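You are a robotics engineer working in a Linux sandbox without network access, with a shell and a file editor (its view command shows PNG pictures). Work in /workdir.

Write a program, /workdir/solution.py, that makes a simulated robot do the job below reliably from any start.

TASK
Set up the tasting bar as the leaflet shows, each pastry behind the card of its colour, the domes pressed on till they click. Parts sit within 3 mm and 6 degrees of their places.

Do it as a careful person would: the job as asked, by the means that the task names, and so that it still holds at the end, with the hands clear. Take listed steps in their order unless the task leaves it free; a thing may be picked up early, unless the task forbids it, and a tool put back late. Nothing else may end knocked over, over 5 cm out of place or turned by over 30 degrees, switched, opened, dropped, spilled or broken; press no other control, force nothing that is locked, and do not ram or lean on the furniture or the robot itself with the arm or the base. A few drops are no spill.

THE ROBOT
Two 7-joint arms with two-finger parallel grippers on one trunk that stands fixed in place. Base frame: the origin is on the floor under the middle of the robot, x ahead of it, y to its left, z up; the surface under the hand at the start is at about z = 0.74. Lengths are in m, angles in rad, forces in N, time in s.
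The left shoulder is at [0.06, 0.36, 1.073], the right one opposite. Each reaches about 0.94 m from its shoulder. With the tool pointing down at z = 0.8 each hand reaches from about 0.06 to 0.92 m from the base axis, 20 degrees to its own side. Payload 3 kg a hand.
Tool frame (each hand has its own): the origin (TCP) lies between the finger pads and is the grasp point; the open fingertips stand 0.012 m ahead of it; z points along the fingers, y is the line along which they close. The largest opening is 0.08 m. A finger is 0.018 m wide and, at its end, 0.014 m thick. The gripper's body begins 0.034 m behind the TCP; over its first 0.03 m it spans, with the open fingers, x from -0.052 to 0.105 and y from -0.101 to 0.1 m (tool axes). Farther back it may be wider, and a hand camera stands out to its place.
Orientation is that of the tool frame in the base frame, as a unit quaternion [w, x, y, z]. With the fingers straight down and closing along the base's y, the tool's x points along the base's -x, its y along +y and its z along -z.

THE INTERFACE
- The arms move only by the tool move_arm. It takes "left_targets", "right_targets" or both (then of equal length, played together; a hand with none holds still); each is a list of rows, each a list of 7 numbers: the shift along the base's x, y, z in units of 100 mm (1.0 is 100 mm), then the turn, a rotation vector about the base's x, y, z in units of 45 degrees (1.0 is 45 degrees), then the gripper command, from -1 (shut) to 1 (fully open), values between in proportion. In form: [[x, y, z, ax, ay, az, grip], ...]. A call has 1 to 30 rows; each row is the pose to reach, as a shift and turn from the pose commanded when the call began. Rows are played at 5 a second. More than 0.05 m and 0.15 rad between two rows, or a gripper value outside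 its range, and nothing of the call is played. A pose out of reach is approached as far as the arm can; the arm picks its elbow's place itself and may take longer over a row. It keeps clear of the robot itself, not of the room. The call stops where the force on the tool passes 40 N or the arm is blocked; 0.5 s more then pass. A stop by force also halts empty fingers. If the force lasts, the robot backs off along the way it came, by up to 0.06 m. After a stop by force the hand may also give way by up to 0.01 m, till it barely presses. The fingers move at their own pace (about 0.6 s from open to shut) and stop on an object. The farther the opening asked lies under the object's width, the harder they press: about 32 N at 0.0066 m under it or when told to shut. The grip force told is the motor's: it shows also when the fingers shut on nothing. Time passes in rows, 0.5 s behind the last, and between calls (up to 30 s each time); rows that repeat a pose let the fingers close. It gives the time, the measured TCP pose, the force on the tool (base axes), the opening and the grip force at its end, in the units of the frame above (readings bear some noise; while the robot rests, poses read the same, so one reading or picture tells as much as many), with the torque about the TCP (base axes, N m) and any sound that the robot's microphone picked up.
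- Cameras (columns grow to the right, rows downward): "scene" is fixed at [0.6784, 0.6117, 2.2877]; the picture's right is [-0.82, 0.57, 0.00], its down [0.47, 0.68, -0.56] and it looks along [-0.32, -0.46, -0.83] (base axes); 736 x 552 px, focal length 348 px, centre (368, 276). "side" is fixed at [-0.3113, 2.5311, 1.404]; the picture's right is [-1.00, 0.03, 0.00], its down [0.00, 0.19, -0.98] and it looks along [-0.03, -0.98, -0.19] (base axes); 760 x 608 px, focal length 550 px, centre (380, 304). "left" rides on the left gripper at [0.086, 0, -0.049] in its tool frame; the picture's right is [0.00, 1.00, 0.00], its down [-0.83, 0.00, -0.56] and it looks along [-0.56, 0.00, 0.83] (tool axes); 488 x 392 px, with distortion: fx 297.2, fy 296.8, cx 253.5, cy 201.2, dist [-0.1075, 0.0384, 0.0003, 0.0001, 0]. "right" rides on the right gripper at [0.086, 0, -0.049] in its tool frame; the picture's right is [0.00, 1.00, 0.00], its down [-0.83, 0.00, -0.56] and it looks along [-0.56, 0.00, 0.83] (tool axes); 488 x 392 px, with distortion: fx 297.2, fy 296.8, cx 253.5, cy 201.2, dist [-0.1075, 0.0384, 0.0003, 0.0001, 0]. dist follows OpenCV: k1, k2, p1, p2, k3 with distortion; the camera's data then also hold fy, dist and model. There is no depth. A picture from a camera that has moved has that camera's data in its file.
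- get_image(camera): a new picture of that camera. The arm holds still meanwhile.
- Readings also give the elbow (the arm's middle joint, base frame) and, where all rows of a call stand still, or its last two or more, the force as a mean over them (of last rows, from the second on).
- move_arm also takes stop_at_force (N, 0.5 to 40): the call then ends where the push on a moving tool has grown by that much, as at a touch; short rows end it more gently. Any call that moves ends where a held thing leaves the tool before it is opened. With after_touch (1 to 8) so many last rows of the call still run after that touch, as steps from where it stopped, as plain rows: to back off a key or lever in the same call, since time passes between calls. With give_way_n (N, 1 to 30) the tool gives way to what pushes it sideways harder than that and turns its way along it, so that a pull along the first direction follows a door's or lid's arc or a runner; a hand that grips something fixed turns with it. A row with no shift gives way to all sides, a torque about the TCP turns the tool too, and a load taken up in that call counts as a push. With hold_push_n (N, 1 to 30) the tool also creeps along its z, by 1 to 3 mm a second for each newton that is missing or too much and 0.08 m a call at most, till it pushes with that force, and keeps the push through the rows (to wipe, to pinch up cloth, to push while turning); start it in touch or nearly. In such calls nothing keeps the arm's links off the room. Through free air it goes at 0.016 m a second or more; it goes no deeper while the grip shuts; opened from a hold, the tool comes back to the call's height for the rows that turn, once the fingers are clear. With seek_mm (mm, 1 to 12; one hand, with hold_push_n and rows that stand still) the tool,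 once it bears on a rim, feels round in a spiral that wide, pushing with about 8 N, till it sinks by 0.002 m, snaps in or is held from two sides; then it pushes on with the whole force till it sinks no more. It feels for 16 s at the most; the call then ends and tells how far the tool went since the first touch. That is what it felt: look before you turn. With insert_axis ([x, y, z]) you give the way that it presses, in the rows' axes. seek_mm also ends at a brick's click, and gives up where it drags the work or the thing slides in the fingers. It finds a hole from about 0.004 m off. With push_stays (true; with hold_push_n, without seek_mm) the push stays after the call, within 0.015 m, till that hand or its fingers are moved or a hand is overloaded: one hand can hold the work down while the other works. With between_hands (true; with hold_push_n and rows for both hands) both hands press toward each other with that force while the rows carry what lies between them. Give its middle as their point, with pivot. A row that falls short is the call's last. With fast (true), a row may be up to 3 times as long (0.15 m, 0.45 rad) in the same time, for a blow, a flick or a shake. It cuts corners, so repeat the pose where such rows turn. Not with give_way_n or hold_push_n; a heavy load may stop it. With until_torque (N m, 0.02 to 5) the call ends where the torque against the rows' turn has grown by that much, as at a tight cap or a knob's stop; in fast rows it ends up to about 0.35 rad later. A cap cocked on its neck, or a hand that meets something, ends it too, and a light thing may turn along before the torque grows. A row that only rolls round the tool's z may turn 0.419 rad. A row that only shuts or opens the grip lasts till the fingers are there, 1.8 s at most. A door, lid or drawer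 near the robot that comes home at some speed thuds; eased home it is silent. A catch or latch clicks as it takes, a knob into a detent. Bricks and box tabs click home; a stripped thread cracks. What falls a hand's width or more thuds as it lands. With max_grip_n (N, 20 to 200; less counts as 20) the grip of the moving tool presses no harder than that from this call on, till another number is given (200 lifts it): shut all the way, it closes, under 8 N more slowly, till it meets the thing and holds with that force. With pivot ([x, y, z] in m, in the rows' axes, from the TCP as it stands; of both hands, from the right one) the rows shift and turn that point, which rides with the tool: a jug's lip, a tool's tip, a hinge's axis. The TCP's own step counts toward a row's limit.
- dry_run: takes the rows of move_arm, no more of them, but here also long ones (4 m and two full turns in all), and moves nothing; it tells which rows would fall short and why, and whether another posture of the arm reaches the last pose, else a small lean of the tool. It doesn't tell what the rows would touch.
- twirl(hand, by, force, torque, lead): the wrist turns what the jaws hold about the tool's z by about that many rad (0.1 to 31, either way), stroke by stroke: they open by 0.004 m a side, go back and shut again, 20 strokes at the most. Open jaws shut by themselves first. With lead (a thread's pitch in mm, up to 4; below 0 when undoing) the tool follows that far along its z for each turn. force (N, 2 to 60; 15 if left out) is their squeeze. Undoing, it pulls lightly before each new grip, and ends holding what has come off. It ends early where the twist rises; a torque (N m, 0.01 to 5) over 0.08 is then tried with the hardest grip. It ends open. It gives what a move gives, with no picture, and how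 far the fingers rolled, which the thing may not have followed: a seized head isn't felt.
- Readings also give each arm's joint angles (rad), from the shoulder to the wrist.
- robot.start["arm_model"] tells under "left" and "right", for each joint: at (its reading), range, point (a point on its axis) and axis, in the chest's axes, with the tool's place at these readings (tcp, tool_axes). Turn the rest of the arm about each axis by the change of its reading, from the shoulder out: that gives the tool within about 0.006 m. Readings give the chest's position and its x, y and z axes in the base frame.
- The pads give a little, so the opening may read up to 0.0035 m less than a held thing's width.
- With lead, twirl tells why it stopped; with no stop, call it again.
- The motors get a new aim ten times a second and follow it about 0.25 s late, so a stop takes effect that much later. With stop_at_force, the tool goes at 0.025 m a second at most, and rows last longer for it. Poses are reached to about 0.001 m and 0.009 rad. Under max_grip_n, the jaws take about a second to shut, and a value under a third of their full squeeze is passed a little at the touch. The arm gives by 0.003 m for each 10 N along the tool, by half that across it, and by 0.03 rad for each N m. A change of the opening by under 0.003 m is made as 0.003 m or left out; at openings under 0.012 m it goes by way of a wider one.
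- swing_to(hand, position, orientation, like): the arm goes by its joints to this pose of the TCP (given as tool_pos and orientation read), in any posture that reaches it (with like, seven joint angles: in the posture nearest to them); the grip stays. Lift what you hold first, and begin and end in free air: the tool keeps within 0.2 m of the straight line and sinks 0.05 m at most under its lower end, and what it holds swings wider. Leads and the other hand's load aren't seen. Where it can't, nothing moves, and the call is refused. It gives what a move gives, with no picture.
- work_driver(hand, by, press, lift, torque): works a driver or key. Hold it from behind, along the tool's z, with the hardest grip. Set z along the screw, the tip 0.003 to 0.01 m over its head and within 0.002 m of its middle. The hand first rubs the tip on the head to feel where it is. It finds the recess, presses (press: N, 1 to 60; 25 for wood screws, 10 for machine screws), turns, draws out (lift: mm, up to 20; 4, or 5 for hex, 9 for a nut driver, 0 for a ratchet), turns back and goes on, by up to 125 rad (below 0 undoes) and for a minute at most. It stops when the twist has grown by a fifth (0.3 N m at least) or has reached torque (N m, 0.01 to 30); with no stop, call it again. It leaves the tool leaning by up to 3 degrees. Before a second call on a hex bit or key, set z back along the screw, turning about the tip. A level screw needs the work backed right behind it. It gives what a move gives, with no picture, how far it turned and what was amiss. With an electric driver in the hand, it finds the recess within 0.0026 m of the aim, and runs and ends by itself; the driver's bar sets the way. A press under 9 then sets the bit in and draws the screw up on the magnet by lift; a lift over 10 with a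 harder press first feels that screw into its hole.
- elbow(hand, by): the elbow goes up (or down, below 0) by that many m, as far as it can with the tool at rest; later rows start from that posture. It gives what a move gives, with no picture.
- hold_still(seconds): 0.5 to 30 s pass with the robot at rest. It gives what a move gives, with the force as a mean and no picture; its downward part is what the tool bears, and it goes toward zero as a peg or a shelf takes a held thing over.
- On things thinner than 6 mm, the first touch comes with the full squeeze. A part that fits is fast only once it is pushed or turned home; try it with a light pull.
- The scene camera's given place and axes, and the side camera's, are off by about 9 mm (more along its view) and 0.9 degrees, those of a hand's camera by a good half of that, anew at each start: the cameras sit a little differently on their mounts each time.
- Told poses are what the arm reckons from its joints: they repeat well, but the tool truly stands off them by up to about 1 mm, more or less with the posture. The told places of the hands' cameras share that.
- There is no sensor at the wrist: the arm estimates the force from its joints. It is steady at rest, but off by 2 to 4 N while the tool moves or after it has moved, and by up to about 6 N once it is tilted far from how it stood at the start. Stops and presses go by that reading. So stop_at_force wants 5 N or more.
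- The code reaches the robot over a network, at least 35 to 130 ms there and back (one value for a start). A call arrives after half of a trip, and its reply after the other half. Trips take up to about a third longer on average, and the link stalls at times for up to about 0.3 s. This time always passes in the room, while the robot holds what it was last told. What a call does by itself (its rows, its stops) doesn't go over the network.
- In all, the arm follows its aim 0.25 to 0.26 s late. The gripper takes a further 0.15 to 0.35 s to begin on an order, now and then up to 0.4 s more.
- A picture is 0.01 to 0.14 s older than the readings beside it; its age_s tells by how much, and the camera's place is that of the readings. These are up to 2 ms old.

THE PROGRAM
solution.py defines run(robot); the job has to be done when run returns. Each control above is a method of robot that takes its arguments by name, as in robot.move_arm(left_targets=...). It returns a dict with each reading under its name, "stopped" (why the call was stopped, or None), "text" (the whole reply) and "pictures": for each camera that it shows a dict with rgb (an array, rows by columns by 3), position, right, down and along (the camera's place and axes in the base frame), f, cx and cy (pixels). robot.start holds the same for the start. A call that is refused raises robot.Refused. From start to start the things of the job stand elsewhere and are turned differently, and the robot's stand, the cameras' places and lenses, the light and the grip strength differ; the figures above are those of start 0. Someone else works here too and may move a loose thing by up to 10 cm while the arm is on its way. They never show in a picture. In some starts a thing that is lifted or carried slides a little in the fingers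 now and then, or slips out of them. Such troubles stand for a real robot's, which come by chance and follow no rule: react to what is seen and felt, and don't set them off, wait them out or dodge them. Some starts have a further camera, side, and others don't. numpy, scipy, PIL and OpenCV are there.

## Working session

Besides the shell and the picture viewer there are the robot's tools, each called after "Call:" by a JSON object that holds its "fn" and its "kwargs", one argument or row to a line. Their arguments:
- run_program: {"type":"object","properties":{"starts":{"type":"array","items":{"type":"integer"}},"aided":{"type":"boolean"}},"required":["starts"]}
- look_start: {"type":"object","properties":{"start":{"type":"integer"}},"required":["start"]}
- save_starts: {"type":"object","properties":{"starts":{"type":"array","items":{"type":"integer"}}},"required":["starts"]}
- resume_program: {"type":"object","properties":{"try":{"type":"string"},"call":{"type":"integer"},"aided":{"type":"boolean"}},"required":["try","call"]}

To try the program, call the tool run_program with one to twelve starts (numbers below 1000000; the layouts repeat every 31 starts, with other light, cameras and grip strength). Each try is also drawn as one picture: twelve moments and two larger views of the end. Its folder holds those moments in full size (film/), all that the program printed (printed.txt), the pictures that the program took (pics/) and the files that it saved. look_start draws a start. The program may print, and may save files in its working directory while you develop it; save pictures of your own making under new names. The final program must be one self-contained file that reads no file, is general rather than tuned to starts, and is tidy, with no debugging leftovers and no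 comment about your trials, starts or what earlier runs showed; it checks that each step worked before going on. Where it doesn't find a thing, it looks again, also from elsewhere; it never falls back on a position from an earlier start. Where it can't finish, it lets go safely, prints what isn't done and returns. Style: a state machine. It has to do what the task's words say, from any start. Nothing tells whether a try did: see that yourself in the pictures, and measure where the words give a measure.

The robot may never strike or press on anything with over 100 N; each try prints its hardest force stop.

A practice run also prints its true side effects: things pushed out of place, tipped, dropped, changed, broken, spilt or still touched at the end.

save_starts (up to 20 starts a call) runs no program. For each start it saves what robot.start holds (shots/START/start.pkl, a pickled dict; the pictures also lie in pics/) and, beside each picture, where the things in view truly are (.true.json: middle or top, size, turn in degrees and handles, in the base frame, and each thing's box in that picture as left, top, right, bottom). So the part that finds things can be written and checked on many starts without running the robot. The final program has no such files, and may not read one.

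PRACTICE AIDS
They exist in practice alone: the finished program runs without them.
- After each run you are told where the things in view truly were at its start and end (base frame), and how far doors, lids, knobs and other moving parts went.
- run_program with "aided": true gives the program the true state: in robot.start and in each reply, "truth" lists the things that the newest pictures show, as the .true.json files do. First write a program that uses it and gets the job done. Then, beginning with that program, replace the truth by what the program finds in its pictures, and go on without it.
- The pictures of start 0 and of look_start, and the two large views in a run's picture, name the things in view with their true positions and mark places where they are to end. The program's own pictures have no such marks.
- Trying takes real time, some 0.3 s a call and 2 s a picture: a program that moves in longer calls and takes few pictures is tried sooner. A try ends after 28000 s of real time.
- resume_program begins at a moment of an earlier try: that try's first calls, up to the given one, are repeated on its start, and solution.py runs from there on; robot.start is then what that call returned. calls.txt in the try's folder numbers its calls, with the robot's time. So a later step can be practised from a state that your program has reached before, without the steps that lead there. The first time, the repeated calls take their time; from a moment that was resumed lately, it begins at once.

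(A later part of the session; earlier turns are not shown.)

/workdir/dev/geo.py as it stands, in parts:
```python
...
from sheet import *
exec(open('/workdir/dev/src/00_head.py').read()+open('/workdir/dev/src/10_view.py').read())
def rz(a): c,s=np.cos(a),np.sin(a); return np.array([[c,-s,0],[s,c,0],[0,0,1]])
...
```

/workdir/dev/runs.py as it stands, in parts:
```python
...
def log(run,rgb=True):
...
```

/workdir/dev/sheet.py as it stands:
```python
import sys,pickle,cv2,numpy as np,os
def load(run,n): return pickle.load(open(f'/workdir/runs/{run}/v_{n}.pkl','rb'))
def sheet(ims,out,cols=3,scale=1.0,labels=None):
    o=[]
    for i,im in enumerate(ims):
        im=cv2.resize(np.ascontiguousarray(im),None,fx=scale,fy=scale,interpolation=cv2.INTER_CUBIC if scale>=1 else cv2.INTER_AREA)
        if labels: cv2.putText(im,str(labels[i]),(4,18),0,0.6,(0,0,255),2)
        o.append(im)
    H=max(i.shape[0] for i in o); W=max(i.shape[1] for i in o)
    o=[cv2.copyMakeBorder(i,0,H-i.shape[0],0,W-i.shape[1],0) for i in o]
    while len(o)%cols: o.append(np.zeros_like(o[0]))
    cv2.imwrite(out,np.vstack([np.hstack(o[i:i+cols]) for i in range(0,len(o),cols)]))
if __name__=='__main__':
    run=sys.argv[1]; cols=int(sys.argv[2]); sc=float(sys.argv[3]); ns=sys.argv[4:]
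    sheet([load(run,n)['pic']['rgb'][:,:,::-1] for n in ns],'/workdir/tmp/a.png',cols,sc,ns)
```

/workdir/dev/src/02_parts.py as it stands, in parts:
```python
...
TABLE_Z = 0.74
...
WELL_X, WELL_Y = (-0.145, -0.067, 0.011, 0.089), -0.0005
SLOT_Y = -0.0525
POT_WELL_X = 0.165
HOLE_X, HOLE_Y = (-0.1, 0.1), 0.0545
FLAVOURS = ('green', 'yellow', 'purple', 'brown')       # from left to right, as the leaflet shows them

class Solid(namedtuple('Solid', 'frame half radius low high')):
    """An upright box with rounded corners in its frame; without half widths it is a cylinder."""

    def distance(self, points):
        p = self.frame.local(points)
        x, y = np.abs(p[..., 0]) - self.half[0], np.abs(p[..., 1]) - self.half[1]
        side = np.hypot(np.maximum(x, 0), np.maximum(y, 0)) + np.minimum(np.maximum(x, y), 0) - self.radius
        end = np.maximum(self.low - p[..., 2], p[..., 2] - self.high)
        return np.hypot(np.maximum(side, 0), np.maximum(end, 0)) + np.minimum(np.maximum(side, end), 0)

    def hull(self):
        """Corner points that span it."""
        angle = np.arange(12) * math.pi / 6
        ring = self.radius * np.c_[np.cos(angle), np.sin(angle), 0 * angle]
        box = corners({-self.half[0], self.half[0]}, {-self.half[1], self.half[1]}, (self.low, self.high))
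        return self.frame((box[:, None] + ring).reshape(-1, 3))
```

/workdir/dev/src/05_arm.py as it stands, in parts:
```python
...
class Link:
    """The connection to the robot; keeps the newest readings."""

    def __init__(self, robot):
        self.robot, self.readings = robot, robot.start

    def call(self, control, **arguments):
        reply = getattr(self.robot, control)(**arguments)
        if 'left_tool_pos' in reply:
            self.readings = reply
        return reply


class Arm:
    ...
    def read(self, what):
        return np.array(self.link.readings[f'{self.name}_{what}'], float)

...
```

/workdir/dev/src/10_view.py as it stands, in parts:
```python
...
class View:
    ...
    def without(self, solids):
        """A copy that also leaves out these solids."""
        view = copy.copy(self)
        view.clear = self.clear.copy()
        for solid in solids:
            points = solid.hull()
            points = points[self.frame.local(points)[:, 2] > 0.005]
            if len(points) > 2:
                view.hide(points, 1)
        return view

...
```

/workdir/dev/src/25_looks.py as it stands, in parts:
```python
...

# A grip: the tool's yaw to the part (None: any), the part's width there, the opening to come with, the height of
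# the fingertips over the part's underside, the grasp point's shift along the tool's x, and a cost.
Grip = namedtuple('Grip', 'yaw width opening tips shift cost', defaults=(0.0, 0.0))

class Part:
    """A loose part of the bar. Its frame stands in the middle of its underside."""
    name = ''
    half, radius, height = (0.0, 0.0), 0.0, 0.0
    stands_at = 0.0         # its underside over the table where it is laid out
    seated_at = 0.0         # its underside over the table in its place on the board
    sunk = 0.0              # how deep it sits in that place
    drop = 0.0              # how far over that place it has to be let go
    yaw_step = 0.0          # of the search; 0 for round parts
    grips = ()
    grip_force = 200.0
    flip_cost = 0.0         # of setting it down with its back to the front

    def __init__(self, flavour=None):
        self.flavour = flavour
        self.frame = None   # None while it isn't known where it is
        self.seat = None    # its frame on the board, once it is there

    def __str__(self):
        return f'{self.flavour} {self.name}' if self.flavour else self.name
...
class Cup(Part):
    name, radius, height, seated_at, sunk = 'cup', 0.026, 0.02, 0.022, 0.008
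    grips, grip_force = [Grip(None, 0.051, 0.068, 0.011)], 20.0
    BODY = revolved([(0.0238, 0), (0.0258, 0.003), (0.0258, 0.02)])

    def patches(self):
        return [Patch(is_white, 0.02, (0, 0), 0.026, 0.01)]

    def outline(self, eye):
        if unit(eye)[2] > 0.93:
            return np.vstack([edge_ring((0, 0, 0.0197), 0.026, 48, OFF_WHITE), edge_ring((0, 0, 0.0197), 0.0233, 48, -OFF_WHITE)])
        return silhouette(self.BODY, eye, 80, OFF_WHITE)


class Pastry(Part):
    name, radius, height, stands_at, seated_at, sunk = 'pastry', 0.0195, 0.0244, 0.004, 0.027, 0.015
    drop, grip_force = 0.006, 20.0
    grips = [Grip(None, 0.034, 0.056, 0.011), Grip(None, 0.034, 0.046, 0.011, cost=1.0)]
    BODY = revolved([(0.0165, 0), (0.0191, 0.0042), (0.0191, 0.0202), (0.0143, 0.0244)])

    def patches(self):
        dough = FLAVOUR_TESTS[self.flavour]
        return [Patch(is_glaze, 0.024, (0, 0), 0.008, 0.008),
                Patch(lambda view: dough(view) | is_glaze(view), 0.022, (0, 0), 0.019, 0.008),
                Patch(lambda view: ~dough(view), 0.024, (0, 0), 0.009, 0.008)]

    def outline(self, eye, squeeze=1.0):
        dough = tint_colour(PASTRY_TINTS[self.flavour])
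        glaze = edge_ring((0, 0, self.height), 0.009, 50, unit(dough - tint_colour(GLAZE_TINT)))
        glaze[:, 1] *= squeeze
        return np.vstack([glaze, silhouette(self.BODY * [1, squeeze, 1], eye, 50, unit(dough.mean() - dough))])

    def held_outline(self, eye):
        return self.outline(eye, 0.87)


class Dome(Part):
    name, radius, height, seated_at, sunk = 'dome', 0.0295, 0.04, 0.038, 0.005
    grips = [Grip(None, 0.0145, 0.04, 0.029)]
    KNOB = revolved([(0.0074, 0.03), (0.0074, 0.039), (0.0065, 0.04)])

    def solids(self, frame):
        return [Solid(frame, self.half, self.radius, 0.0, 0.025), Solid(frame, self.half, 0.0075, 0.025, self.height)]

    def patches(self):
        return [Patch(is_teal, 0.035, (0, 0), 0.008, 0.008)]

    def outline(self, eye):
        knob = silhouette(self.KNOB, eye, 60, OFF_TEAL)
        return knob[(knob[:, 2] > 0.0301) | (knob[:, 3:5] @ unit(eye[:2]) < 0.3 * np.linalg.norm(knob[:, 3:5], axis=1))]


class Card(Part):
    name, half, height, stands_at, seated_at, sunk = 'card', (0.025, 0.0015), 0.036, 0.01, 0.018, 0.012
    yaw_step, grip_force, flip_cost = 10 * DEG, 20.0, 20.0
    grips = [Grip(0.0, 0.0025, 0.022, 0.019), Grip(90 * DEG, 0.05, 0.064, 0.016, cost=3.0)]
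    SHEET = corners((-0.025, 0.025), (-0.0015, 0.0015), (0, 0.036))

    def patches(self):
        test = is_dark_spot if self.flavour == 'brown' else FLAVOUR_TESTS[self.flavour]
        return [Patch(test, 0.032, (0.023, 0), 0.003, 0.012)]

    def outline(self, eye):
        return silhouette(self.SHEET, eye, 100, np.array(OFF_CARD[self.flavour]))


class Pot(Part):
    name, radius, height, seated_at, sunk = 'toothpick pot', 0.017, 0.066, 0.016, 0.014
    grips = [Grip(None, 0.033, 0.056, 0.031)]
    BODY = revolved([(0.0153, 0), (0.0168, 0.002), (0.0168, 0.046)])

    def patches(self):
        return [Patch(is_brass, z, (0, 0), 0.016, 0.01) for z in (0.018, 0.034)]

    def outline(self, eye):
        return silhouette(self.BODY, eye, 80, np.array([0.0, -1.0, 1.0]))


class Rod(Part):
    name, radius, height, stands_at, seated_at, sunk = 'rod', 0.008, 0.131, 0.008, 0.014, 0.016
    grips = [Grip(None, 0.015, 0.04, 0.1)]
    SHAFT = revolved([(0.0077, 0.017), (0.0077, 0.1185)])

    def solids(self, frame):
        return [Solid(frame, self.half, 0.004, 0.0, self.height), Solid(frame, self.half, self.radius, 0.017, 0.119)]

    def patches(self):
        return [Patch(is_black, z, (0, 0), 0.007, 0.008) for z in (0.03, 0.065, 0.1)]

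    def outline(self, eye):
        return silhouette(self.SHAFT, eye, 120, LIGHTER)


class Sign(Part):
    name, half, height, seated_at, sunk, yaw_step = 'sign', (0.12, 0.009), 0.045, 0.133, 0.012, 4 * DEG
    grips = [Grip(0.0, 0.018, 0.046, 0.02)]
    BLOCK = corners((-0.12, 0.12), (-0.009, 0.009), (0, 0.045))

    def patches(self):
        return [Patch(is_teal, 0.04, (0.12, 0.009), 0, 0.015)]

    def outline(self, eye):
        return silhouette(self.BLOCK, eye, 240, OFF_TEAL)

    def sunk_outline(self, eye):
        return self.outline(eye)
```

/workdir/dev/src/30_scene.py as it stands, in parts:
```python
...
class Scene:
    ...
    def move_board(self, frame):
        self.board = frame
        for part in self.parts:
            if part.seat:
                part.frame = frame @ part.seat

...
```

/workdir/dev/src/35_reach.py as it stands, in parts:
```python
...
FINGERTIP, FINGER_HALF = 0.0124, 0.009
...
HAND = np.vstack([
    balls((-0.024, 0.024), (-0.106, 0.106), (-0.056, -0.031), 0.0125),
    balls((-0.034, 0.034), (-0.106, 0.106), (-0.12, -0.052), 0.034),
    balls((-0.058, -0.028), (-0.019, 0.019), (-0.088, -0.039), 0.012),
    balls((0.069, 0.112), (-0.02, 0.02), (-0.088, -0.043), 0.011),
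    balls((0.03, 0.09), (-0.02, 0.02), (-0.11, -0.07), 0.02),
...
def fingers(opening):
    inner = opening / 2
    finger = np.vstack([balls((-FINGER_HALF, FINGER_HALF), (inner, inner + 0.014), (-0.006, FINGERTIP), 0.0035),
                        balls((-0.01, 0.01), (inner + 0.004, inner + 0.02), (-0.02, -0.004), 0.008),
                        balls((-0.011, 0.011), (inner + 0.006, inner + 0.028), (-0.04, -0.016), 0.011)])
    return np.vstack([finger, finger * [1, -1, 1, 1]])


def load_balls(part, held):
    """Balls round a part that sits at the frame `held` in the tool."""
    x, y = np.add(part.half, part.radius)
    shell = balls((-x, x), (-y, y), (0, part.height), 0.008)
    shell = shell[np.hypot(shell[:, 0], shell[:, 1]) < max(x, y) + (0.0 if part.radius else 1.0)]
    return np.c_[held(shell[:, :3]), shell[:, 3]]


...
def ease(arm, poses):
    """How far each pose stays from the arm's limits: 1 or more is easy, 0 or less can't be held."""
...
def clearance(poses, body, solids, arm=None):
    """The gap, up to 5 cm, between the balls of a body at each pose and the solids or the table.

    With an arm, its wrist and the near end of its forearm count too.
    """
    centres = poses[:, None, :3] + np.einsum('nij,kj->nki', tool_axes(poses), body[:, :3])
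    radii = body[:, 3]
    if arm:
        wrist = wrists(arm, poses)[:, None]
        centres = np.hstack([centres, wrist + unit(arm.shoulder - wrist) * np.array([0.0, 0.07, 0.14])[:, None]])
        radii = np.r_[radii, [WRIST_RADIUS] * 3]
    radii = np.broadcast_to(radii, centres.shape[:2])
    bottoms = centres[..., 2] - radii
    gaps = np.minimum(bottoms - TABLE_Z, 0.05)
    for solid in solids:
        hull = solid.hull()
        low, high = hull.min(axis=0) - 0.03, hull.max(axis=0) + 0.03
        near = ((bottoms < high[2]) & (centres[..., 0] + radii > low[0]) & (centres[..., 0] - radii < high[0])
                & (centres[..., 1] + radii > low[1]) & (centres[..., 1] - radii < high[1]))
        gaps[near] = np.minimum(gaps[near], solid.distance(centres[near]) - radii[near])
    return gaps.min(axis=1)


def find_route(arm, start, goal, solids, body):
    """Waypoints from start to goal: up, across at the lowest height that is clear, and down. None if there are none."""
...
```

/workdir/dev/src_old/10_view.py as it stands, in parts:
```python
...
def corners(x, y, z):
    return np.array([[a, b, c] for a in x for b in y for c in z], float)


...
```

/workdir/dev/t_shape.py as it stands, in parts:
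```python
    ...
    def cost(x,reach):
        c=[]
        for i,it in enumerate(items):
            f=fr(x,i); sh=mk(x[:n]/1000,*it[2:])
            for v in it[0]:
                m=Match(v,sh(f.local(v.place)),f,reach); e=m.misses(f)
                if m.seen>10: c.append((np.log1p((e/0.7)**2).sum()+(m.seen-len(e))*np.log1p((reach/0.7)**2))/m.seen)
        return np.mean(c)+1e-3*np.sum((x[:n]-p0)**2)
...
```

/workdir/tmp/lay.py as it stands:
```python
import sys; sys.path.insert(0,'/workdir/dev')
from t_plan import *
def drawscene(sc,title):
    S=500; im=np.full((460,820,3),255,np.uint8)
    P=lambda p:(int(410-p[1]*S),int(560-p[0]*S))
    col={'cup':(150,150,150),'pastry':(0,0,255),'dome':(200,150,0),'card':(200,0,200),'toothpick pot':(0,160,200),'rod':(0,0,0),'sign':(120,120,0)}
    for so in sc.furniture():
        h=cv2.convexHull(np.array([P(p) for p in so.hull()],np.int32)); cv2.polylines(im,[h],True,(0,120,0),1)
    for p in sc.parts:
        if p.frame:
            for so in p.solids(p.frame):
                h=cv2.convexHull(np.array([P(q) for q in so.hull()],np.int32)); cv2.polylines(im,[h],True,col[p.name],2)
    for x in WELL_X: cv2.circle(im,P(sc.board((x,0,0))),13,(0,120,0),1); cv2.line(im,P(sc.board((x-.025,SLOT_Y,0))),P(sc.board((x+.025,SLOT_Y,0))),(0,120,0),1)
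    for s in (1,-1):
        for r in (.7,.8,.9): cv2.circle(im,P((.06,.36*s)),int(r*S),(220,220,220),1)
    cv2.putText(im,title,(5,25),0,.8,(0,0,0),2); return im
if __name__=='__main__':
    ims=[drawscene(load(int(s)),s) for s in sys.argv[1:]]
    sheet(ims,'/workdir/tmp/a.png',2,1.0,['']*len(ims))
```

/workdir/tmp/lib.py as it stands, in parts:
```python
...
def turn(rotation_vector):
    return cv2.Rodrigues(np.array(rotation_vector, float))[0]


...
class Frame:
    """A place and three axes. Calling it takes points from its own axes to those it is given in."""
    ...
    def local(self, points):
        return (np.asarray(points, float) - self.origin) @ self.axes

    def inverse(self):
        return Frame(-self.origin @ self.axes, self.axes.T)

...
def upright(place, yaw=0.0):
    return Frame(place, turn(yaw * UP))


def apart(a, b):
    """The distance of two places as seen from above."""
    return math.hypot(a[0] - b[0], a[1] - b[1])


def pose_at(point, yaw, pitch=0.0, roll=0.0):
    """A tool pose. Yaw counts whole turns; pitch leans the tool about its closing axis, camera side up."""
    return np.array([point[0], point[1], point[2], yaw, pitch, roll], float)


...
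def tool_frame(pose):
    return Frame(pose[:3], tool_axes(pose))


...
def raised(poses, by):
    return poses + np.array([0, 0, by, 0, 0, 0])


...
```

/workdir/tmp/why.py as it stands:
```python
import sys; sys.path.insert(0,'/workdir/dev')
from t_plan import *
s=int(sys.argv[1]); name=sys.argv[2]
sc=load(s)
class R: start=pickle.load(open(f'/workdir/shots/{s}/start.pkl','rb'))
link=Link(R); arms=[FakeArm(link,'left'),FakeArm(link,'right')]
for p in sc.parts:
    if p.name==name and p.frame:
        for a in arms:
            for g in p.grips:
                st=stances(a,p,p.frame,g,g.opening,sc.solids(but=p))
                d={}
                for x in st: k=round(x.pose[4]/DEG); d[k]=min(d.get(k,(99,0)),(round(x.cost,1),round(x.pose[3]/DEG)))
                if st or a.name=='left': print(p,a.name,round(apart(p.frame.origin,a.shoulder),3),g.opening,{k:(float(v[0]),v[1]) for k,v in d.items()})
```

```bash
cd /workdir
ls runs/011_start12; cut -c1-170 runs/011_start12/calls.txt | head -60; cat runs/011_start12/printed.txt | cut -c1-200 | head -50
```

```text
calls.txt
film
film.png
log.pkl
pics
printed.txt
solution.py
1 2.2 s move_arm
2 3.8 s move_arm
3 7.5 s move_arm
4 8.5 s move_arm
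5 8.6 s get_image
6 11.8 s move_arm
7 11.8 s get_image
8 14.8 s move_arm
9 14.8 s get_image
10 16.8 s move_arm
11 16.9 s get_image
12 18.2 s move_arm
13 21.4 s move_arm
14 22.4 s move_arm
15 22.5 s get_image
16 28.5 s move_arm
17 28.6 s get_image
18 30.1 s move_arm
19 31.7 s move_arm
20 31.8 s get_image
21 35.0 s move_arm
22 39.1 s move_arm
23 40.1 s move_arm
24 40.2 s get_image
25 43.2 s move_arm
26 43.2 s get_image
27 44.8 s move_arm
28 46.8 s move_arm
29 47.8 s move_arm
30 47.9 s get_image
31 50.0 s move_arm
32 51.0 s move_arm
33 55.0 s move_arm
34 59.0 s move_arm
35 59.9 s move_arm
36 62.1 s move_arm
37 62.2 s get_image
38 68.4 s move_arm
39 68.4 s get_image
40 70.6 s move_arm
41 74.8 s move_arm
42 78.8 s move_arm
43 79.8 s move_arm
44 81.3 s move_arm
45 86.1 s move_arm
46 87.0 s move_arm
47 87.1 s get_image
48 89.1 s move_arm
49 89.2 s get_image
50 90.8 s move_arm
51 92.1 s move_arm
52 92.2 s get_image
53 94.0 s move_arm
54 96.4 s move_arm
55 97.3 s move_arm
56 97.4 s get_image
57 103.6 s move_arm
58 103.7 s get_image
59 105.4 s move_arm
60 109.4 s move_arm
at card t11.8 [ 0.8454 -0.0284  0.7795] F [-0.6  0.   1.2] w 0.0699 g 0.0 []
[ 0.403  1.354  0.033  0.723 -0.26   0.74   0.567]
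held t14.8 [ 0.8454 -0.0285  0.7794] F [-0.7  0.2  1.2] w 0.05 g 17.8 []
up t16.8 [ 0.8457 -0.0287  0.8039] F [-0.1  0.2 -0.4] w 0.05 g 17.7 []
slot t28.5 [0.6142 0.0678 0.7874] F [1.  1.1 3. ] w 0.05 g 17.1 ['stopped in row 27 (right hand): the force on the tool change']
by rack t40.1 [ 0.8155 -0.2293  0.7618] F [0.1 0.4 0.1] w 0.0 g 2.7 []
rack pushed t43.2 [ 0.8274 -0.2286  0.7622] F [-0.9 -0.4  0.3] w 0.0 g 2.5 []
by leaflet t47.8 [ 0.8699 -0.2349  0.815 ] F [ 0.   0.7 -0.9] w 0.0 g 2.5 []
by leaflet t62.1 [ 0.8998 -0.2509  0.7774] F [-2.1 -0.1  0.2] w 0.0 g 2.7 []
leaflet pushed t68.4 [ 0.9274 -0.2501  0.7802] F [-5.6  0.1  4.6] w 0.0 g 1.8 []
crush t89.1 [0.837  0.4064 0.7673] F [0.3 0.  1.4] w 0.0194 g 26.2 []
tray pushed t103.6 [0.8046 0.4061 0.7549] F [-0.3  0.9 -0.7] w 0.0 g 22.9 []
board pushed t115.6 [0.5945 0.2009 0.7644] F [1.1 0.4 0.4] w 0.0 g 23.0 ['stopped in row 23 (left hand): the force on the tool changed']
```

```bash
cd /workdir && cat > solution.py <<'E'
def run(robot):
    r=robot.move_arm(right_targets=[[0,0,0,0,0,0,-1]]*10,max_grip_n=200)
    print(r['right_grip_width'],r['right_grasp_force'],r['stopped'])
    r=robot.hold_still(seconds=5)
    print(r['right_grip_width'],r['right_grasp_force'],r['stopped'])
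    robot.get_image(camera='right')
    print([ (t['name'],t['centre'],t['size'],t['yaw'],list(t)) for t in robot.get_image(camera='right').get('truth',[])][:3])
E
```

```text
(no output)
```

Call:
{"fn": "resume_program", "kwargs": {
  "try": "011_start12",
  "call": 10,
  "aided": true
}}

```text
start 12: the program ran to its end; ended at 25 s after 4 calls; force stops 0; side effects: taste card3 is still touched; picture: runs/012_start12/film.png
truly, at the start (base frame, m): tasting board middle [0.667, 0.075, 0.755], turned -94.0 degrees; sample cup middle [0.592, 0.366, 0.75], turned -141.0 degrees; green bakpia pastry middle [0.83, 0.346, 0.756], turned 83.0 degrees; green flavour card middle [0.846, -0.109, 0.768], turned -90.0 degrees; sample cup middle [0.42, 0.468, 0.75], turned -18.0 degrees; yellow bakpia pastry middle [0.844, 0.466, 0.756], turned 83.0 degrees; yellow flavour card middle [0.847, -0.269, 0.768], turned -90.0 degrees; sample cup middle [0.593, 0.467, 0.75], turned 57.0 degrees; purple bakpia pastry middle [0.822, 0.287, 0.756], turned 83.0 degrees; purple flavour card middle [0.846, -0.029, 0.768], turned -90.0 degrees; sample cup middle [0.693, 0.461, 0.75], turned -97.0 degrees; brown bakpia pastry middle [0.837, 0.406, 0.756], turned 83.0 degrees; brown flavour card middle [0.846, -0.189, 0.768], turned -90.0 degrees; sign rod middle [0.841, 0.18, 0.813], turned 74.0 degrees; sign rod middle [0.822, 0.112, 0.813], turned 74.0 degrees; tasting sign middle [0.555, 0.1, 0.762], turned -90.0 degrees
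truly, at the end (base frame, m): tasting board middle [0.667, 0.075, 0.755], turned -94.0 degrees; sample cup middle [0.592, 0.366, 0.75], turned -141.0 degrees; green bakpia pastry middle [0.83, 0.346, 0.756], turned 83.0 degrees; green flavour card middle [0.846, -0.109, 0.768], turned -90.0 degrees; sample cup middle [0.42, 0.468, 0.75], turned -18.0 degrees; yellow bakpia pastry middle [0.844, 0.466, 0.756], turned 83.0 degrees; yellow flavour card middle [0.847, -0.269, 0.768], turned -90.0 degrees; sample cup middle [0.593, 0.467, 0.75], turned 57.0 degrees; purple bakpia pastry middle [0.822, 0.287, 0.756], turned 83.0 degrees; purple flavour card middle [0.846, -0.028, 0.793], turned -90.0 degrees; sample cup middle [0.693, 0.461, 0.75], turned -97.0 degrees; brown bakpia pastry middle [0.837, 0.406, 0.756], turned 83.0 degrees; brown flavour card middle [0.846, -0.189, 0.768], turned -90.0 degrees; sign rod middle [0.841, 0.18, 0.813], turned 74.0 degrees; sign rod middle [0.822, 0.112, 0.813], turned 74.0 degrees; tasting sign middle [0.555, 0.1, 0.762], turned -90.0 degrees
0.05 29.4 None
0.05 28.7 None
[('tasting board', [0.667, 0.075, 0.755], [0.4, 0.145, 0.03], -94.0, ['name', 'centre', 'size', 'yaw', 'tilt', 'foot_top_z']), ('sample cup', [0.592, 0.366, 0.75], [0.052, 0.052, 0.02], -141.0, ['name', 'centre', 'size', 'yaw', 'tilt', 'foot_top_z']), ('green bakpia pastry', [0.83, 0.346, 0.756], [0.04, 0.04, 0.024], 83.0, ['name', 'centre', 'size', 'yaw', 'tilt', 'foot_top_z'])]
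```

```bash
cd /workdir
python3 - <<'E'
import sys; sys.path.insert(0,'dev')
from runs import *
L=log('009_start0',False)
for n,name,kw,r in L:
    if 'snap' in r.get('text',''):
        print(n,list(r)); print(r['text']); break
for n,name,kw,r in L[:32]:
    if name=='move_arm':
        h='left' if 'left_targets' in kw else 'right'
        print(n,h,{k:v for k,v in kw.items() if 'targets' not in k},np.round(kw[h+'_targets'][-1],3)[[0,1,2,6]],r[h+'_tool_pos'],r[h+'_ft_force'],r[h+'_grip_width'],r[h+'_grasp_force'],(r['stopped'] or '')[:60],'SNAP' if 'snap' in r['text'] else '')
for run in ('008_start0','010_start0'):
  for n,name,kw,r in log(run,False):
    if r.get('stopped'): print(run,n,r['stopped'][:330])
E
```

```text
34 ['stopped', 'text', 't', 'left_tool_pos', 'left_orientation', 'left_ft_force', 'left_mean force', 'left_moment', 'left_grip_width', 'left_grasp_force', 'left_joint angles', 'left_elbow', 'right_tool_pos', 'right_orientation', 'right_ft_force', 'right_mean force', 'right_moment', 'right_grip_width', 'right_grasp_force', 'right_joint angles', 'right_elbow', "right joints allow a turn about the tool's z of", 'chest position', 'chest axes', 'heard', 'stops so far', 'pictures']
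t: 145.9
left_tool_pos: [0.4198, 0.4797, 1.1201]
left_orientation: [-0.133, 0.003, 0.991, -0.001]
left_ft_force: [-0.5, 0.8, -0.4]
left_mean force: [-0.73, 0.84, -0.34]
left_moment: [-0.17, -0.01, 0.03]
left_grip_width: 0.08
left_grasp_force: 0.2
left_joint angles: [-0.028, -0.396, -0.223, 2.306, -0.145, 1.487, -0.199]
left_elbow: [0.0119, 0.3772, 1.3959]
right_tool_pos: [0.6471, 0.1959, 0.8194]
right_orientation: [0.005, 0.0, 1.0, 0.004]
right_ft_force: [2.7, 2.5, 6.3]
right_mean force: [0.36, -0.06, 8.94]
right_moment: [0.08, 0.11, 0.08]
right_grip_width: 0.0144
right_grasp_force: 31.9
right_joint angles: [0.754, 1.388, 0.017, 0.457, -0.021, 1.285, 0.763]
right_elbow: [0.297, -0.136, 1.049]
right joints allow a turn about the tool's z of: [0.0, 0.0]
chest position: [-0.0001, 0.0, 1.0731]
chest axes: [[1.0, 0.0, 0.0], [0.0, 1.0, 0.0], [0.0, 0.0, 1.0]]
heard: snap
stops so far: 2, the hardest at 42 N
1 left {} [-1.31   2.294  1.202  1.   ] [0.4199, 0.4796, 1.12] [-0.1, -0.3, -1.1] 0.08 0.1  
2 right {} [ 0.658  1.612 -2.596  1.   ] [0.4859, -0.3186, 0.8605] [-0.6, -1.1, 1.6] 0.08 0.0  
3 right {} [ 0.     0.001 -0.005  1.   ] [0.4859, -0.3186, 0.8592] [-0.6, -1.0, 1.0] 0.08 0.0  
5 right {} [ 0.     0.001 -0.592  1.   ] [0.4855, -0.319, 0.7999] [-0.6, -0.9, 1.8] 0.08 0.2  
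6 right {} [0.004 0.005 0.001 1.   ] [0.4864, -0.3179, 0.8002] [-0.6, -0.1, 1.5] 0.08 0.0  
8 right {} [ 0.  0.  0. -1.] [0.4865, -0.3179, 0.8002] [-0.5, -0.2, 1.6] 0.0 24.0  
9 right {'stop_at_force': 5} [ 0.   0.  -0.2 -1. ] [0.4866, -0.3181, 0.7926] [0.3, 1.0, 0.5] 0.0 0.1 stopped in row 11 (right hand): the force on the tool passed 
10 right {} [ 0.   0.   0.1 -1. ] [0.4861, -0.3178, 0.7916] [0.3, 0.7, 0.0] 0.0 0.0 stopped in row 1 (right hand): the force on the tool passed  
11 right {} [0. 0. 0. 0.] [0.4861, -0.3178, 0.7916] [0.4, 1.1, -0.5] 0.0402 0.1  
12 right {} [-0.002 -0.007 -0.066  0.   ] [0.486, -0.3187, 0.7852] [-1.1, -0.6, 0.6] 0.0402 0.0  
13 right {} [-0.001  0.002 -0.002  0.   ] [0.486, -0.3187, 0.7854] [-0.4, -1.1, 0.5] 0.0402 0.1  
14 right {'stop_at_force': 5} [ 0.   0.  -0.2  0. ] [0.486, -0.3188, 0.7765] [0.4, 0.4, 1.6] 0.0402 0.4 stopped in row 11 (right hand): the force on the tool change 
15 right {} [0.  0.  0.1 0. ] [0.4858, -0.3188, 0.7863] [0.1, -0.5, -0.6] 0.0402 0.0  
16 right {} [ 0.001  0.003 -0.053  0.   ] [0.4859, -0.3187, 0.781] [0.6, -0.7, 0.6] 0.0402 0.2  
17 right {} [0.    0.002 0.    0.   ] [0.4864, -0.318, 0.7812] [0.4, -1.1, 2.0] 0.0402 0.0  
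19 right {} [ 0.  0.  0. -1.] [0.4861, -0.3181, 0.7812] [0.2, -0.6, 1.8] 0.0144 32.0  
21 right {} [ 0.87   2.759  1.688 -1.   ] [0.5733, -0.0433, 0.9514] [-0.9, -0.1, -0.3] 0.0144 31.9  
22 right {} [ 0.752  2.403 -1.114 -1.   ] [0.6451, 0.1887, 0.9496] [-0.4, 0.3, 1.5] 0.0144 32.6  
23 right {} [ 0.034  0.083 -1.096 -1.   ] [0.6473, 0.1952, 0.8476] [1.7, -0.9, 0.1] 0.0144 32.3  
25 right {'stop_at_force': 5} [ 0.    0.   -0.28 -1.  ] [0.6467, 0.1947, 0.8242] [-0.4, -0.3, 2.0] 0.0144 31.7 stopped in row 28 (right hand): the force on the tool change 
27 right {} [ 0.    0.   -0.01 -1.  ] [0.6467, 0.1945, 0.8241] [0.2, -0.3, 3.0] 0.0144 31.3  
28 right {} [ 0.    0.   -0.01 -1.  ] [0.6467, 0.1947, 0.8241] [0.0, -1.4, 5.8] 0.0144 32.8  
29 right {} [ 0.    0.   -0.01 -1.  ] [0.647, 0.1951, 0.824] [-1.3, -1.8, 7.1] 0.0144 31.4  
30 right {} [ 0.    0.   -0.01 -1.  ] [0.647, 0.1952, 0.824] [-0.5, -1.6, 8.6] 0.0144 32.2  
31 right {} [ 0.    0.   -0.01 -1.  ] [0.6471, 0.1952, 0.8239] [-1.4, -2.1, 10.0] 0.0144 32.1  
008_start0 4 stopped in row 18 (left hand): the force on the tool changed by as much as was asked; the commanded pose now lies on the row's line, as far along as the tool got
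008_start0 8 stopped in row 23 (left hand): the force on the tool changed by as much as was asked; the commanded pose now lies on the row's line, as far along as the tool got
008_start0 13 stopped in row 12 (left hand): the force on the tool changed by as much as was asked; the commanded pose now lies on the row's line, as far along as the tool got
008_start0 26 stopped in row 18 (left hand): the force on the tool changed by as much as was asked; the commanded pose now lies on the row's line, as far along as the tool got
008_start0 37 stopped in row 3 (left hand): the held thing left the tool; the commanded pose is now the measured one
008_start0 38 stopped in row 3 (left hand): the held thing left the tool; the commanded pose is now the measured one
008_start0 45 stopped in row 19 (left hand): the force on the tool changed by as much as was asked; the commanded pose now lies on the row's line, as far along as the tool got
010_start0 5 stopped in row 14 (right hand): the force on the tool changed by as much as was asked; the commanded pose now lies on the row's line, as far along as the tool got
010_start0 21 stopped in row 24 (right hand): the force on the tool changed by as much as was asked; the commanded pose now lies on the row's line, as far along as the tool got
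010_start0 40 stopped in row 15 (right hand): the force on the tool changed by as much as was asked; the commanded pose now lies on the row's line, as far along as the tool got
010_start0 59 stopped in row 17 (right hand): the force on the tool changed by as much as was asked; the commanded pose now lies on the row's line, as far along as the tool got
```

```bash
cd /workdir && python3 - <<'E'
import sys; sys.path.insert(0,'dev')
from runs import *
def show(run,a,b):
  for n,name,kw,r in log(run,False)[a:b]:
    if name=='move_arm':
        h='left' if 'left_targets' in kw else 'right'
        print(n,h[0],len(kw[h+'_targets']),[v for k,v in kw.items() if 'targets' not in k],np.round(kw[h+'_targets'][-1],3)[[0,1,2,6]],r[h+'_tool_pos'],r[h+'_ft_force'],r.get(h+'_mean force'),r[h+'_grip_width'],r[h+'_grasp_force'],(r['stopped'] or '')[:25],repr(r.get('heard')))
show('009_start0',32,40); print(); show('008_start0',29,48)
E
```

```text
32 r 3 [] [ 0.    0.   -0.01 -1.  ] [0.6469, 0.1952, 0.8239] [-2.6, -3.1, 11.8] [-2.41, -2.98, 11.65] 0.0144 32.2  None
33 r 3 [] [ 0.    0.   -0.01 -1.  ] [0.6471, 0.1953, 0.8238] [-2.6, -2.4, 12.6] [-2.3, -2.3, 12.43] 0.0144 32.5  None
34 r 3 [] [ 0.    0.   -0.01 -1.  ] [0.6471, 0.1959, 0.8194] [2.7, 2.5, 6.3] [0.36, -0.06, 8.94] 0.0144 31.9  'snap'
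35 r 3 [] [ 0.    0.   -0.01 -1.  ] [0.6468, 0.196, 0.8193] [4.2, 3.8, 6.8] [4.22, 3.94, 6.8] 0.0144 32.2  None
37 r 3 [] [0. 0. 0. 0.] [0.6467, 0.1961, 0.8194] [0.9, 0.2, 1.4] [1.16, 0.26, 1.56] 0.0398 0.0  None
38 r 6 [] [0.  0.  0.6 0. ] [0.6472, 0.196, 0.8746] [0.1, 0.3, 0.5] None 0.0398 0.1  None

29 l 3 [] [0.   0.   0.   0.75] [0.6488, 0.197, 0.7854] [0.1, 0.4, 0.2] [0.02, 0.34, 0.24] 0.0702 0.1  None
30 l 5 [] [0.   0.   0.5  0.75] [0.6486, 0.1963, 0.8358] [1.2, -1.2, -0.5] None 0.0702 0.1  None
32 l 18 [] [ 1.714  0.937 -0.698  0.75 ] [0.8204, 0.2895, 0.7656] [0.4, -0.2, 0.2] [0.35, -0.53, -0.18] 0.0702 0.0  None
33 l 2 [] [-0.004  0.005  0.004  0.75 ] [0.8195, 0.2899, 0.7659] [0.3, -0.8, 0.9] None 0.0702 0.1  None
35 l 3 [] [0.   0.   0.   0.15] [0.8198, 0.2907, 0.7654] [0.5, -1.9, 0.6] [0.33, -1.7, 0.57] 0.0464 0.0  None
36 l 3 [] [0. 0. 0. 0.] [0.8198, 0.2906, 0.7654] [0.4, -1.9, 0.6] [0.46, -1.94, 0.57] 0.0402 0.0  None
37 l 3 [] [ 0.     0.     0.    -0.075] [0.8199, 0.2906, 0.7656] [0.7, -1.9, 0.9] [0.58, -1.94, 0.76] 0.0363 1.1 stopped in row 3 (left ha None
38 l 3 [] [ 0.    0.    0.   -0.15] [0.8199, 0.2905, 0.7656] [0.5, -2.0, 0.6] [0.58, -1.93, 0.75] 0.0339 3.0 stopped in row 3 (left ha None
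40 l 5 [] [ 0.    0.    0.5  -0.15] [0.8195, 0.2908, 0.8155] [-1.7, -1.7, -1.6] None 0.0339 2.5  None
42 l 18 [] [-1.71  -0.938 -0.055 -0.15 ] [0.6486, 0.1967, 0.8104] [-0.3, -0.7, -1.6] [-0.33, -0.96, -1.76] 0.0339 2.8  None
43 l 2 [] [-0.001  0.003 -0.004 -0.15 ] [0.6486, 0.1967, 0.8103] [-0.3, -0.7, -1.6] None 0.0339 2.1  None
45 l 28 [5] [ 0.    0.   -0.28 -0.15] [0.6489, 0.1968, 0.794] [1.2, -0.4, -1.6] None 0.0339 3.2 stopped in row 19 (left h None
47 l 3 [] [0.  0.  0.  0.5] [0.6488, 0.1968, 0.794] [1.0, -0.4, -1.7] [1.04, -0.39, -1.6] 0.0601 0.0  None
```

```bash
cd /workdir && python3 - <<'E'
def sub(p,a,b,cnt=1):
    s=open(p).read(); assert a in s,(p,a); open(p,'w').write(s.replace(a,b,cnt))
# solids with cached bounds
sub('dev/src/02_parts.py','''class Solid(namedtuple('Solid', 'frame half radius low high')):
    """An upright box with rounded corners in its frame; without half widths it is a cylinder."""
''','''class Solid:
    """An upright box with rounded corners in its frame; without half widths it is a cylinder."""

    def __init__(self, frame, half, radius, low, high):
        self.frame, self.half, self.radius, self.low, self.high = frame, half, radius, low, high
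        angle = np.arange(12) * math.pi / 6
        ring = radius * np.c_[np.cos(angle), np.sin(angle), 0 * angle]
        box = corners({-half[0], half[0]}, {-half[1], half[1]}, (low, high))
        self.hull = frame((box[:, None] + ring).reshape(-1, 3))
        self.bounds = self.hull.min(axis=0), self.hull.max(axis=0)
''')
s=open('dev/src/02_parts.py').read(); s=s[:s.index('\n    def hull(self)')]; open('dev/src/02_parts.py','w').write(s)
sub('dev/src/10_view.py','''            points = solid.hull()
            points = points[self.frame.local(points)[:, 2] > 0.005]''','''            points = solid.hull[self.frame.local(solid.hull)[:, 2] > 0.005]''')
sub('dev/src/35_reach.py','''    for solid in solids:
        hull = solid.hull()
        low, high = hull.min(axis=0) - 0.03, hull.max(axis=0) + 0.03
        near =''','''    span = (centres - radii[..., None]).min(axis=(0, 1)), (centres + radii[..., None]).max(axis=(0, 1))
    for solid in solids:
        low, high = solid.bounds[0] - 0.025, solid.bounds[1] + 0.025
        if np.any(low > span[1]) or np.any(high < span[0]):
            continue
        near =''')
sub('dev/src/35_reach.py','The gap, up to 5 cm, between','The gap, up to 25 mm, between')
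sub('dev/src/35_reach.py','bottoms - TABLE_Z, 0.05)','bottoms - TABLE_Z, 0.025)')
L='dev/src/25_looks.py'
sub(L,'''# A grip: the tool's yaw to the part (None: any), the part's width there, the opening to come with, the height of
# the fingertips over the part's underside, the grasp point's shift along the tool's x, and a cost.
Grip = namedtuple('Grip', 'yaw width opening tips shift cost', defaults=(0.0, 0.0))''','''# A grip: the opening to come with, the height of the fingertips over the part's underside, the tool's yaw to the
# part, the grasp point's shift along the tool's x, and a cost.
Grip = namedtuple('Grip', 'opening tips yaw shift cost', defaults=(0.0, 0.0, 0.0))''')
sub(L,'''    grips = ()
    grip_force = 200.0''','''    grips = ()
    width = 0.0             # between the fingers
    squeeze_to, grip_force = 0.0, 200.0''')
sub(L,"grips, grip_force = [Grip(None, 0.051, 0.068, 0.011)], 20.0","grips, width, grip_force = [Grip(0.068, 0.011)], 0.051, 20.0")
sub(L,'''    drop, grip_force = 0.006, 20.0
    grips = [Grip(None, 0.034, 0.056, 0.011), Grip(None, 0.034, 0.046, 0.011, cost=1.0)]''','''    grips, drop = [Grip(0.056, 0.011), Grip(0.046, 0.011, cost=1.0)], 0.006
    width, squeeze_to, grip_force = 0.034, 0.034, 20.0''')
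sub(L,"grips = [Grip(None, 0.0145, 0.04, 0.029)]","grips, width = [Grip(0.04, 0.029)], 0.0145")
sub(L,"grips = [Grip(0.0, 0.0025, 0.022, 0.019), Grip(90 * DEG, 0.05, 0.064, 0.016, cost=3.0)]","grips, width = [Grip(0.064, 0.019, yaw=90 * DEG)], 0.05")
sub(L,"grips = [Grip(None, 0.033, 0.056, 0.031)]","grips, width = [Grip(0.056, 0.031)], 0.033")
sub(L,"grips = [Grip(None, 0.015, 0.04, 0.1)]","grips, width = [Grip(0.04, 0.1)], 0.015")
sub(L,"grips = [Grip(0.0, 0.018, 0.046, 0.02)]","grips, width = [Grip(0.04, 0.026, shift=shift, cost=20 * shift) for shift in (0.046, 0.055, 0.064, 0.073)], 0.018")
sub(L,"        self.seat = None    # its frame on the board, once it is there","        self.seat = None    # its place on the board, once it is there")
s=open(L).read()
s+='''

class Seat:
    """A place on the board, and the places that have to be filled before it."""

    def __init__(self, kind, x, y, flavour=None, needs=()):
        self.kind, self.flavour, self.needs = kind, flavour, needs
        self.frame = upright((x, y, kind.seated_at))

    def takes(self, part):
        return isinstance(part, self.kind) and part.flavour == self.flavour


def list_seats():
    """The places in the order of the leaflet's steps."""
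    cups = [Seat(Cup, x, WELL_Y) for x in WELL_X]
    pastries = [Seat(Pastry, x, WELL_Y, flavour, [cup]) for x, flavour, cup in zip(WELL_X, FLAVOURS, cups)]
    domes = [Seat(Dome, x, WELL_Y, needs=[pastry]) for x, pastry in zip(WELL_X, pastries)]
    cards = [Seat(Card, x, SLOT_Y, flavour) for x, flavour in zip(WELL_X, FLAVOURS)]
    rods = [Seat(Rod, x, HOLE_Y) for x in HOLE_X]
    return cups + pastries + domes + cards + [Seat(Pot, POT_WELL_X, WELL_Y)] + rods + [Seat(Sign, 0.0, HOLE_Y, needs=rods)]
'''
open(L,'w').write(s)
sub('dev/src/30_scene.py','part.frame = frame @ part.seat','part.frame = frame @ part.seat.frame')
sub('dev/src/05_arm.py','''    """The connection to the robot; keeps the newest readings."""

    def __init__(self, robot):
        self.robot, self.readings = robot, robot.start
''','''    """The connection to the robot; keeps the newest readings and the sounds heard."""

    def __init__(self, robot):
        self.robot, self.readings, self.sounds = robot, robot.start, []
''')
sub('dev/src/05_arm.py','''            self.readings = reply
''','''            self.readings = reply
        if reply.get('heard'):
            self.sounds.append(str(reply['heard']))
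''')
E
cat > dev/src/40_plan.py <<'E'


# ---------------------------------------------------------------- choosing a hand and a grip

PITCHES = np.array([0, 10, -10, 20, -20, 28, 35, 42, 48]) * DEG
LOOK_HEIGHT = 0.06

Hold = namedtuple('Hold', 'cost grip frame')        # frame: the part in the tool's axes
Stance = namedtuple('Stance', 'cost pose flipped')
Plan = namedtuple('Plan', 'cost arm part seat hold pick place')


def holds(part):
    """The ways to hold the part: each of its grips with each pitch of the tool, the cheapest first."""
    found = []
    for grip, pitch in itertools.product(part.grips, PITCHES):
        height = grip.tips + FINGERTIP * math.cos(pitch) + FINGER_HALF * abs(math.sin(pitch))
        tool = tool_frame(pose_at(turn(grip.yaw * UP) @ (-grip.shift, 0, height), grip.yaw, pitch))
        found.append(Hold(grip.cost + abs(pitch) / (10 * DEG), grip, tool.inverse()))
    return sorted(found, key=lambda hold: hold.cost)


def stances(arm, part, held, frame, opening, solids):
    """The tool poses that have the held part at this frame, in any turn that looks alike, with a cost for tight ones."""
    spins = np.arange(0, 360, 180 if part.yaw_step else 10) * DEG
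    axes = frame.axes @ Rotation.from_rotvec(np.outer(spins, UP)).as_matrix() @ held.axes.T
    poses = np.c_[frame.origin - axes @ held.origin, Rotation.from_matrix(axes @ TOOL_DOWN).as_euler('ZYX')]
    poses = np.vstack([poses + [0, 0, 0, turns * 2 * math.pi, 0, 0] for turns in (-1, 0, 1)])
    eases = np.minimum(ease(arm, poses), ease(arm, raised(poses, LOOK_HEIGHT)))
    poses, flipped, eases = poses[eases > 0], np.tile(spins > 0, 3)[eases > 0], eases[eases > 0]
    if not len(poses):
        return []
    hand_gap = np.min([clearance(raised(poses, z), HAND, solids, arm) for z in (0.0, LOOK_HEIGHT)], axis=0)
    hand_gap = np.minimum(hand_gap, clearance(poses, HAND, part.solids(frame)) + 0.006)
    finger_gap = np.min([clearance(raised(poses, z), fingers(opening), solids) for z in (0.0, 0.015, 0.03)], axis=0)
    costs = (6 * np.clip(1 - hand_gap / 0.02, 0, 1) ** 2 + 6 * np.clip(1 - finger_gap / 0.008, 0, 1) ** 2
             + 3 * np.clip(1 - eases, 0, 1) ** 2)
    usable = (hand_gap > 0.001) & (finger_gap > 0.001)
    return [Stance(*entry) for entry in zip(costs[usable], poses[usable], flipped[usable])]


def release_opening(part):
    return part.width + (0.012 if part.drop else 0.009)


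def release_frame(scene, part, seat):
    return scene.board @ seat.frame @ Frame(part.drop * UP)


def travel_cost(a, b):
    return 2 * apart(a, b) + 0.5 * abs(a[3] - b[3])


def make_plans(scene, arms, jobs):
    """Yields ways to do one of the jobs, each a part of one kind and its seat; the cheapest first."""
    plans = []
    solids = {part: scene.solids(but=part) for part, _ in jobs}
    for hold in holds(jobs[0][0]):
        plans.sort(key=lambda plan: plan.cost)
        while plans and plans[0].cost < hold.cost + 1.5:
            yield plans.pop(0)
        for arm in arms:
            now, picks, places = arm.pose, {}, {}
            for part, seat in jobs:
                if part not in picks:
                    picks[part] = stances(arm, part, hold.frame, part.frame, hold.grip.opening, solids[part])
                if picks[part] and seat not in places:
                    places[seat] = stances(arm, part, hold.frame, release_frame(scene, part, seat),
                                           release_opening(part), solids[part])
                pairs = [Plan(hold.cost + pick.cost + place.cost + part.flip_cost * (pick.flipped != place.flipped)
                              + travel_cost(now, pick.pose) + travel_cost(pick.pose, place.pose),
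                              arm, part, seat, hold, pick.pose, place.pose)
                         for pick in picks[part] for place in places[seat]]
                plans += sorted(pairs, key=lambda plan: plan.cost)[:3]
    yield from sorted(plans, key=lambda plan: plan.cost)


def hand_body(opening, part=None, held=None):
    return np.vstack([HAND, fingers(opening)] + ([load_balls(part, held)] if held else []))


def has_routes(scene, plan):
    """Whether the hand finds a clear way to the part, and with it to its seat."""
    arm, part = plan.arm, plan.part
    return bool(find_route(arm, arm.pose, raised(plan.pick, LOOK_HEIGHT), scene.solids(), hand_body(plan.hold.grip.opening))
                and find_route(arm, raised(plan.pick, 0.03), raised(plan.place, LOOK_HEIGHT), scene.solids(but=part),
                               hand_body(part.width, part, plan.hold.frame)))
E
sed -i 's/so\.hull()/so.hull/g' tmp/lay.py
python3 - <<'E'
s=open('/workdir/dev/t_plan.py').read()
s=s[:s.index("    o=[]\n")]+'''    o=[]; seats=list_seats()
    for kind,group in itertools.groupby(seats,key=lambda s:s.kind):
        group=list(group); line=kind.name[:2]+':'
        while group:
            jobs=[(p,se) for se in group for p in sc.parts if se.takes(p) and p.frame and not p.seat]
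            if not jobs: break
            ok=None; k=0
            for k,pl in enumerate(itertools.islice(make_plans(sc,arms,jobs),40)):
                if has_routes(sc,pl): ok=pl; break
            if not ok: line+=' FAIL%d(%s)'%(k,','.join({str(j[0])[:3] for j in jobs})); break
            line+=' %s%s%s'%(pl.arm.name[0],'%d'%round(pl.pick[4]/DEG) if abs(pl.pick[4])>.01 else '','#%d'%k if k else '')+('[%.0f]'%pl.cost if pl.cost>12 else '')
            pl.part.seat=pl.seat; sc.move_board(sc.board); group.remove(pl.seat)
            for a in arms: a.pose=raised(pl.place,.06) if a is pl.arm else a.park
        if len(line)>3: o.append(line)
    print(s,'|'.join(o),'%.0fs'%(time.time()-t0),flush=True)
'''
open('/workdir/dev/t_plan.py','w').write(s)
E
(python3 dev/t_plan.py $(seq 0 15) > tmp/p1.txt 2>&1 & python3 dev/t_plan.py $(seq 16 30) > tmp/p2.txt 2>&1; wait); cat tmp/p1.txt tmp/p2.txt
```

```text
0 cu: l l l l10|pa: l l l l|do: l r r l-10|ca: r-10 r-10 r-10 r-10|to: r|ro: l l|si: r 3s
1 cu: l l10 l10 l10|pa: l-20 l-20 FAIL0(pur,gre)|do: l l r r|ca: r-10 r-10 r-10 r-10|to: r|ro: l l|si: r 3s
2 cu: l l10 l l10|pa: l l l-10 l|do: r r r l|ca: r-10 r-10 r r-10|to: r|ro: r l|si: r10 4s
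3 cu: l l10 l10 l35[13]|pa: l l l-10 l|do: r r l r|ca: r-10 r-10 r-10 r-10|to: r|ro: r l|si: l 4s
4 cu: l l l10 l|pa: l-10 l-10 l-10 l-10|do: l r r r|ca: r-10 r[23] r[22] FAIL0(pur)|to: l|ro: l l|si: r 4s
5 cu: l l l10 l10|pa: l-10 l-20 l-20 FAIL0(pur)|do: r r l r|ca: r-10 r-10 r r-10|to: r|ro: l l|si: r 3s
6 cu: l l l10 l10|pa: l-10 l l-10 l|do: r r r l|ca: r-10 r-10 r FAIL0(pur)|to: r10|ro: r l|si: l 4s
7 cu: l l l10 r|pa: l l l-10 l-20|do: r r r r10|ca: r-10 r-10 r-10 FAIL0(pur)|to: r|ro: l l|si: l 4s
8 cu: l l l l-10|pa: l l-10 l l-10|do: l r r r|ca: r-10 r r-10 FAIL0(pur)|to: r|ro: r r|si: l 3s
9 cu: l l l l35|pa: l l l-10 l-10|do: r r r l|ca: r-10 r-10 r FAIL0(pur)|to: r10|ro: r r|si: r 4s
10 cu: l l10 l l-10|pa: l l l10 l|do: r r r r10|ca: r-10 r-10 r-10 r|to: r|ro: l l-10|si: r 4s
11 cu: l l l l10|pa: l-10 l l l-10|do: r r r l|ca: r-10 r-10 r-10 FAIL0(pur)|to: r|ro: r r-10|si: l 3s
12 cu: l l l l10|pa: l l l l-10|do: l r r r-20|ca: r-10 r-10 r-20 r-20|to: r|ro: l-10 l-10|si: l 3s
13 cu: l l l-10 r-10|pa: l l-10 l-20 l-20|do: r r r l|ca: r-10 r r-10 r|to: r|ro: r r|si: r20 3s
14 cu: l l10 l|pa: l l l l|ca: r r l-20[26] FAIL0(pur)|to: l|ro: l l|si: l 2s
15 cu: l l l l10|pa: l l-10 l l|ca: r r r FAIL0(pur)|ro: r r-10|si: r 3s
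16 cu: l l l l|pa: l-10 l l l-20|ca: r-10 r-10 r-10 r-10|ro: r-20 l-20|si: r 3s
17 cu: l l10 l l10|pa: l l l l|ca: r r r r-20|ro: l l|si: r 3s
18 cu: l l r l-20|pa: l-10 l l-20 l-20|ca: r r r FAIL0(pur)|ro: r r-10|si: r 3s
19 cu: l l10 l10 l-20|pa: l l10 l l|ca: r r-10 l-20[26] FAIL0(pur)|ro: l l|si: FAIL0(sig) 3s
20 cu: l l10 l10 l28|pa: l l l-10 l|ca: r r r r|ro: l-10 l-20|si: r 3s
21 cu: l l l10 l|pa: l-10 l-10 l-10 l-10|ca: r r r-10 r-10|ro: l-20 l-20|si: l 3s
22 cu: l l r l-20|pa: l-10 l-20 l-20 l35|ca: r r r FAIL0(pur)|ro: r r10|si: r 2s
23 cu: l l10 l-10 FAIL0(cup)|pa: l l l l|ca: r r r r-20|ro: l-10 l-10|si: l 2s
24 cu: l l l10 l|pa: l l l l|ca: r r r-10 r|ro: r-10 r-10|si: r 3s
25 cu: l l l FAIL0(cup)|pa: l l l l|ca: r r r FAIL0(pur)|ro: r r-10|si: l 2s
26 cu: l l10 l10 l|pa: l35 l35 l28 FAIL0(pur)|ca: r r r r-10|ro: l l-10|si: l 2s
27 cu: l l10 l10 l|pa: l l l-10 l-10|ca: r r r-20 r-10|ro: l l|si: l 3s
28 cu: l l l l20|pa: l35 l28[14] FAIL0(pur,gre)|ca: r r r-10 r|ro: l l|si: r 2s
29 cu: l l l r|pa: l-10 l-10 l-20 l-20|ca: r r r FAIL0(pur)|ro: r r|si: l 3s
30 cu: l l l l|pa: l l l l-10|ca: r r r FAIL0(pur)|ro: r r-10|si: r 3s
```

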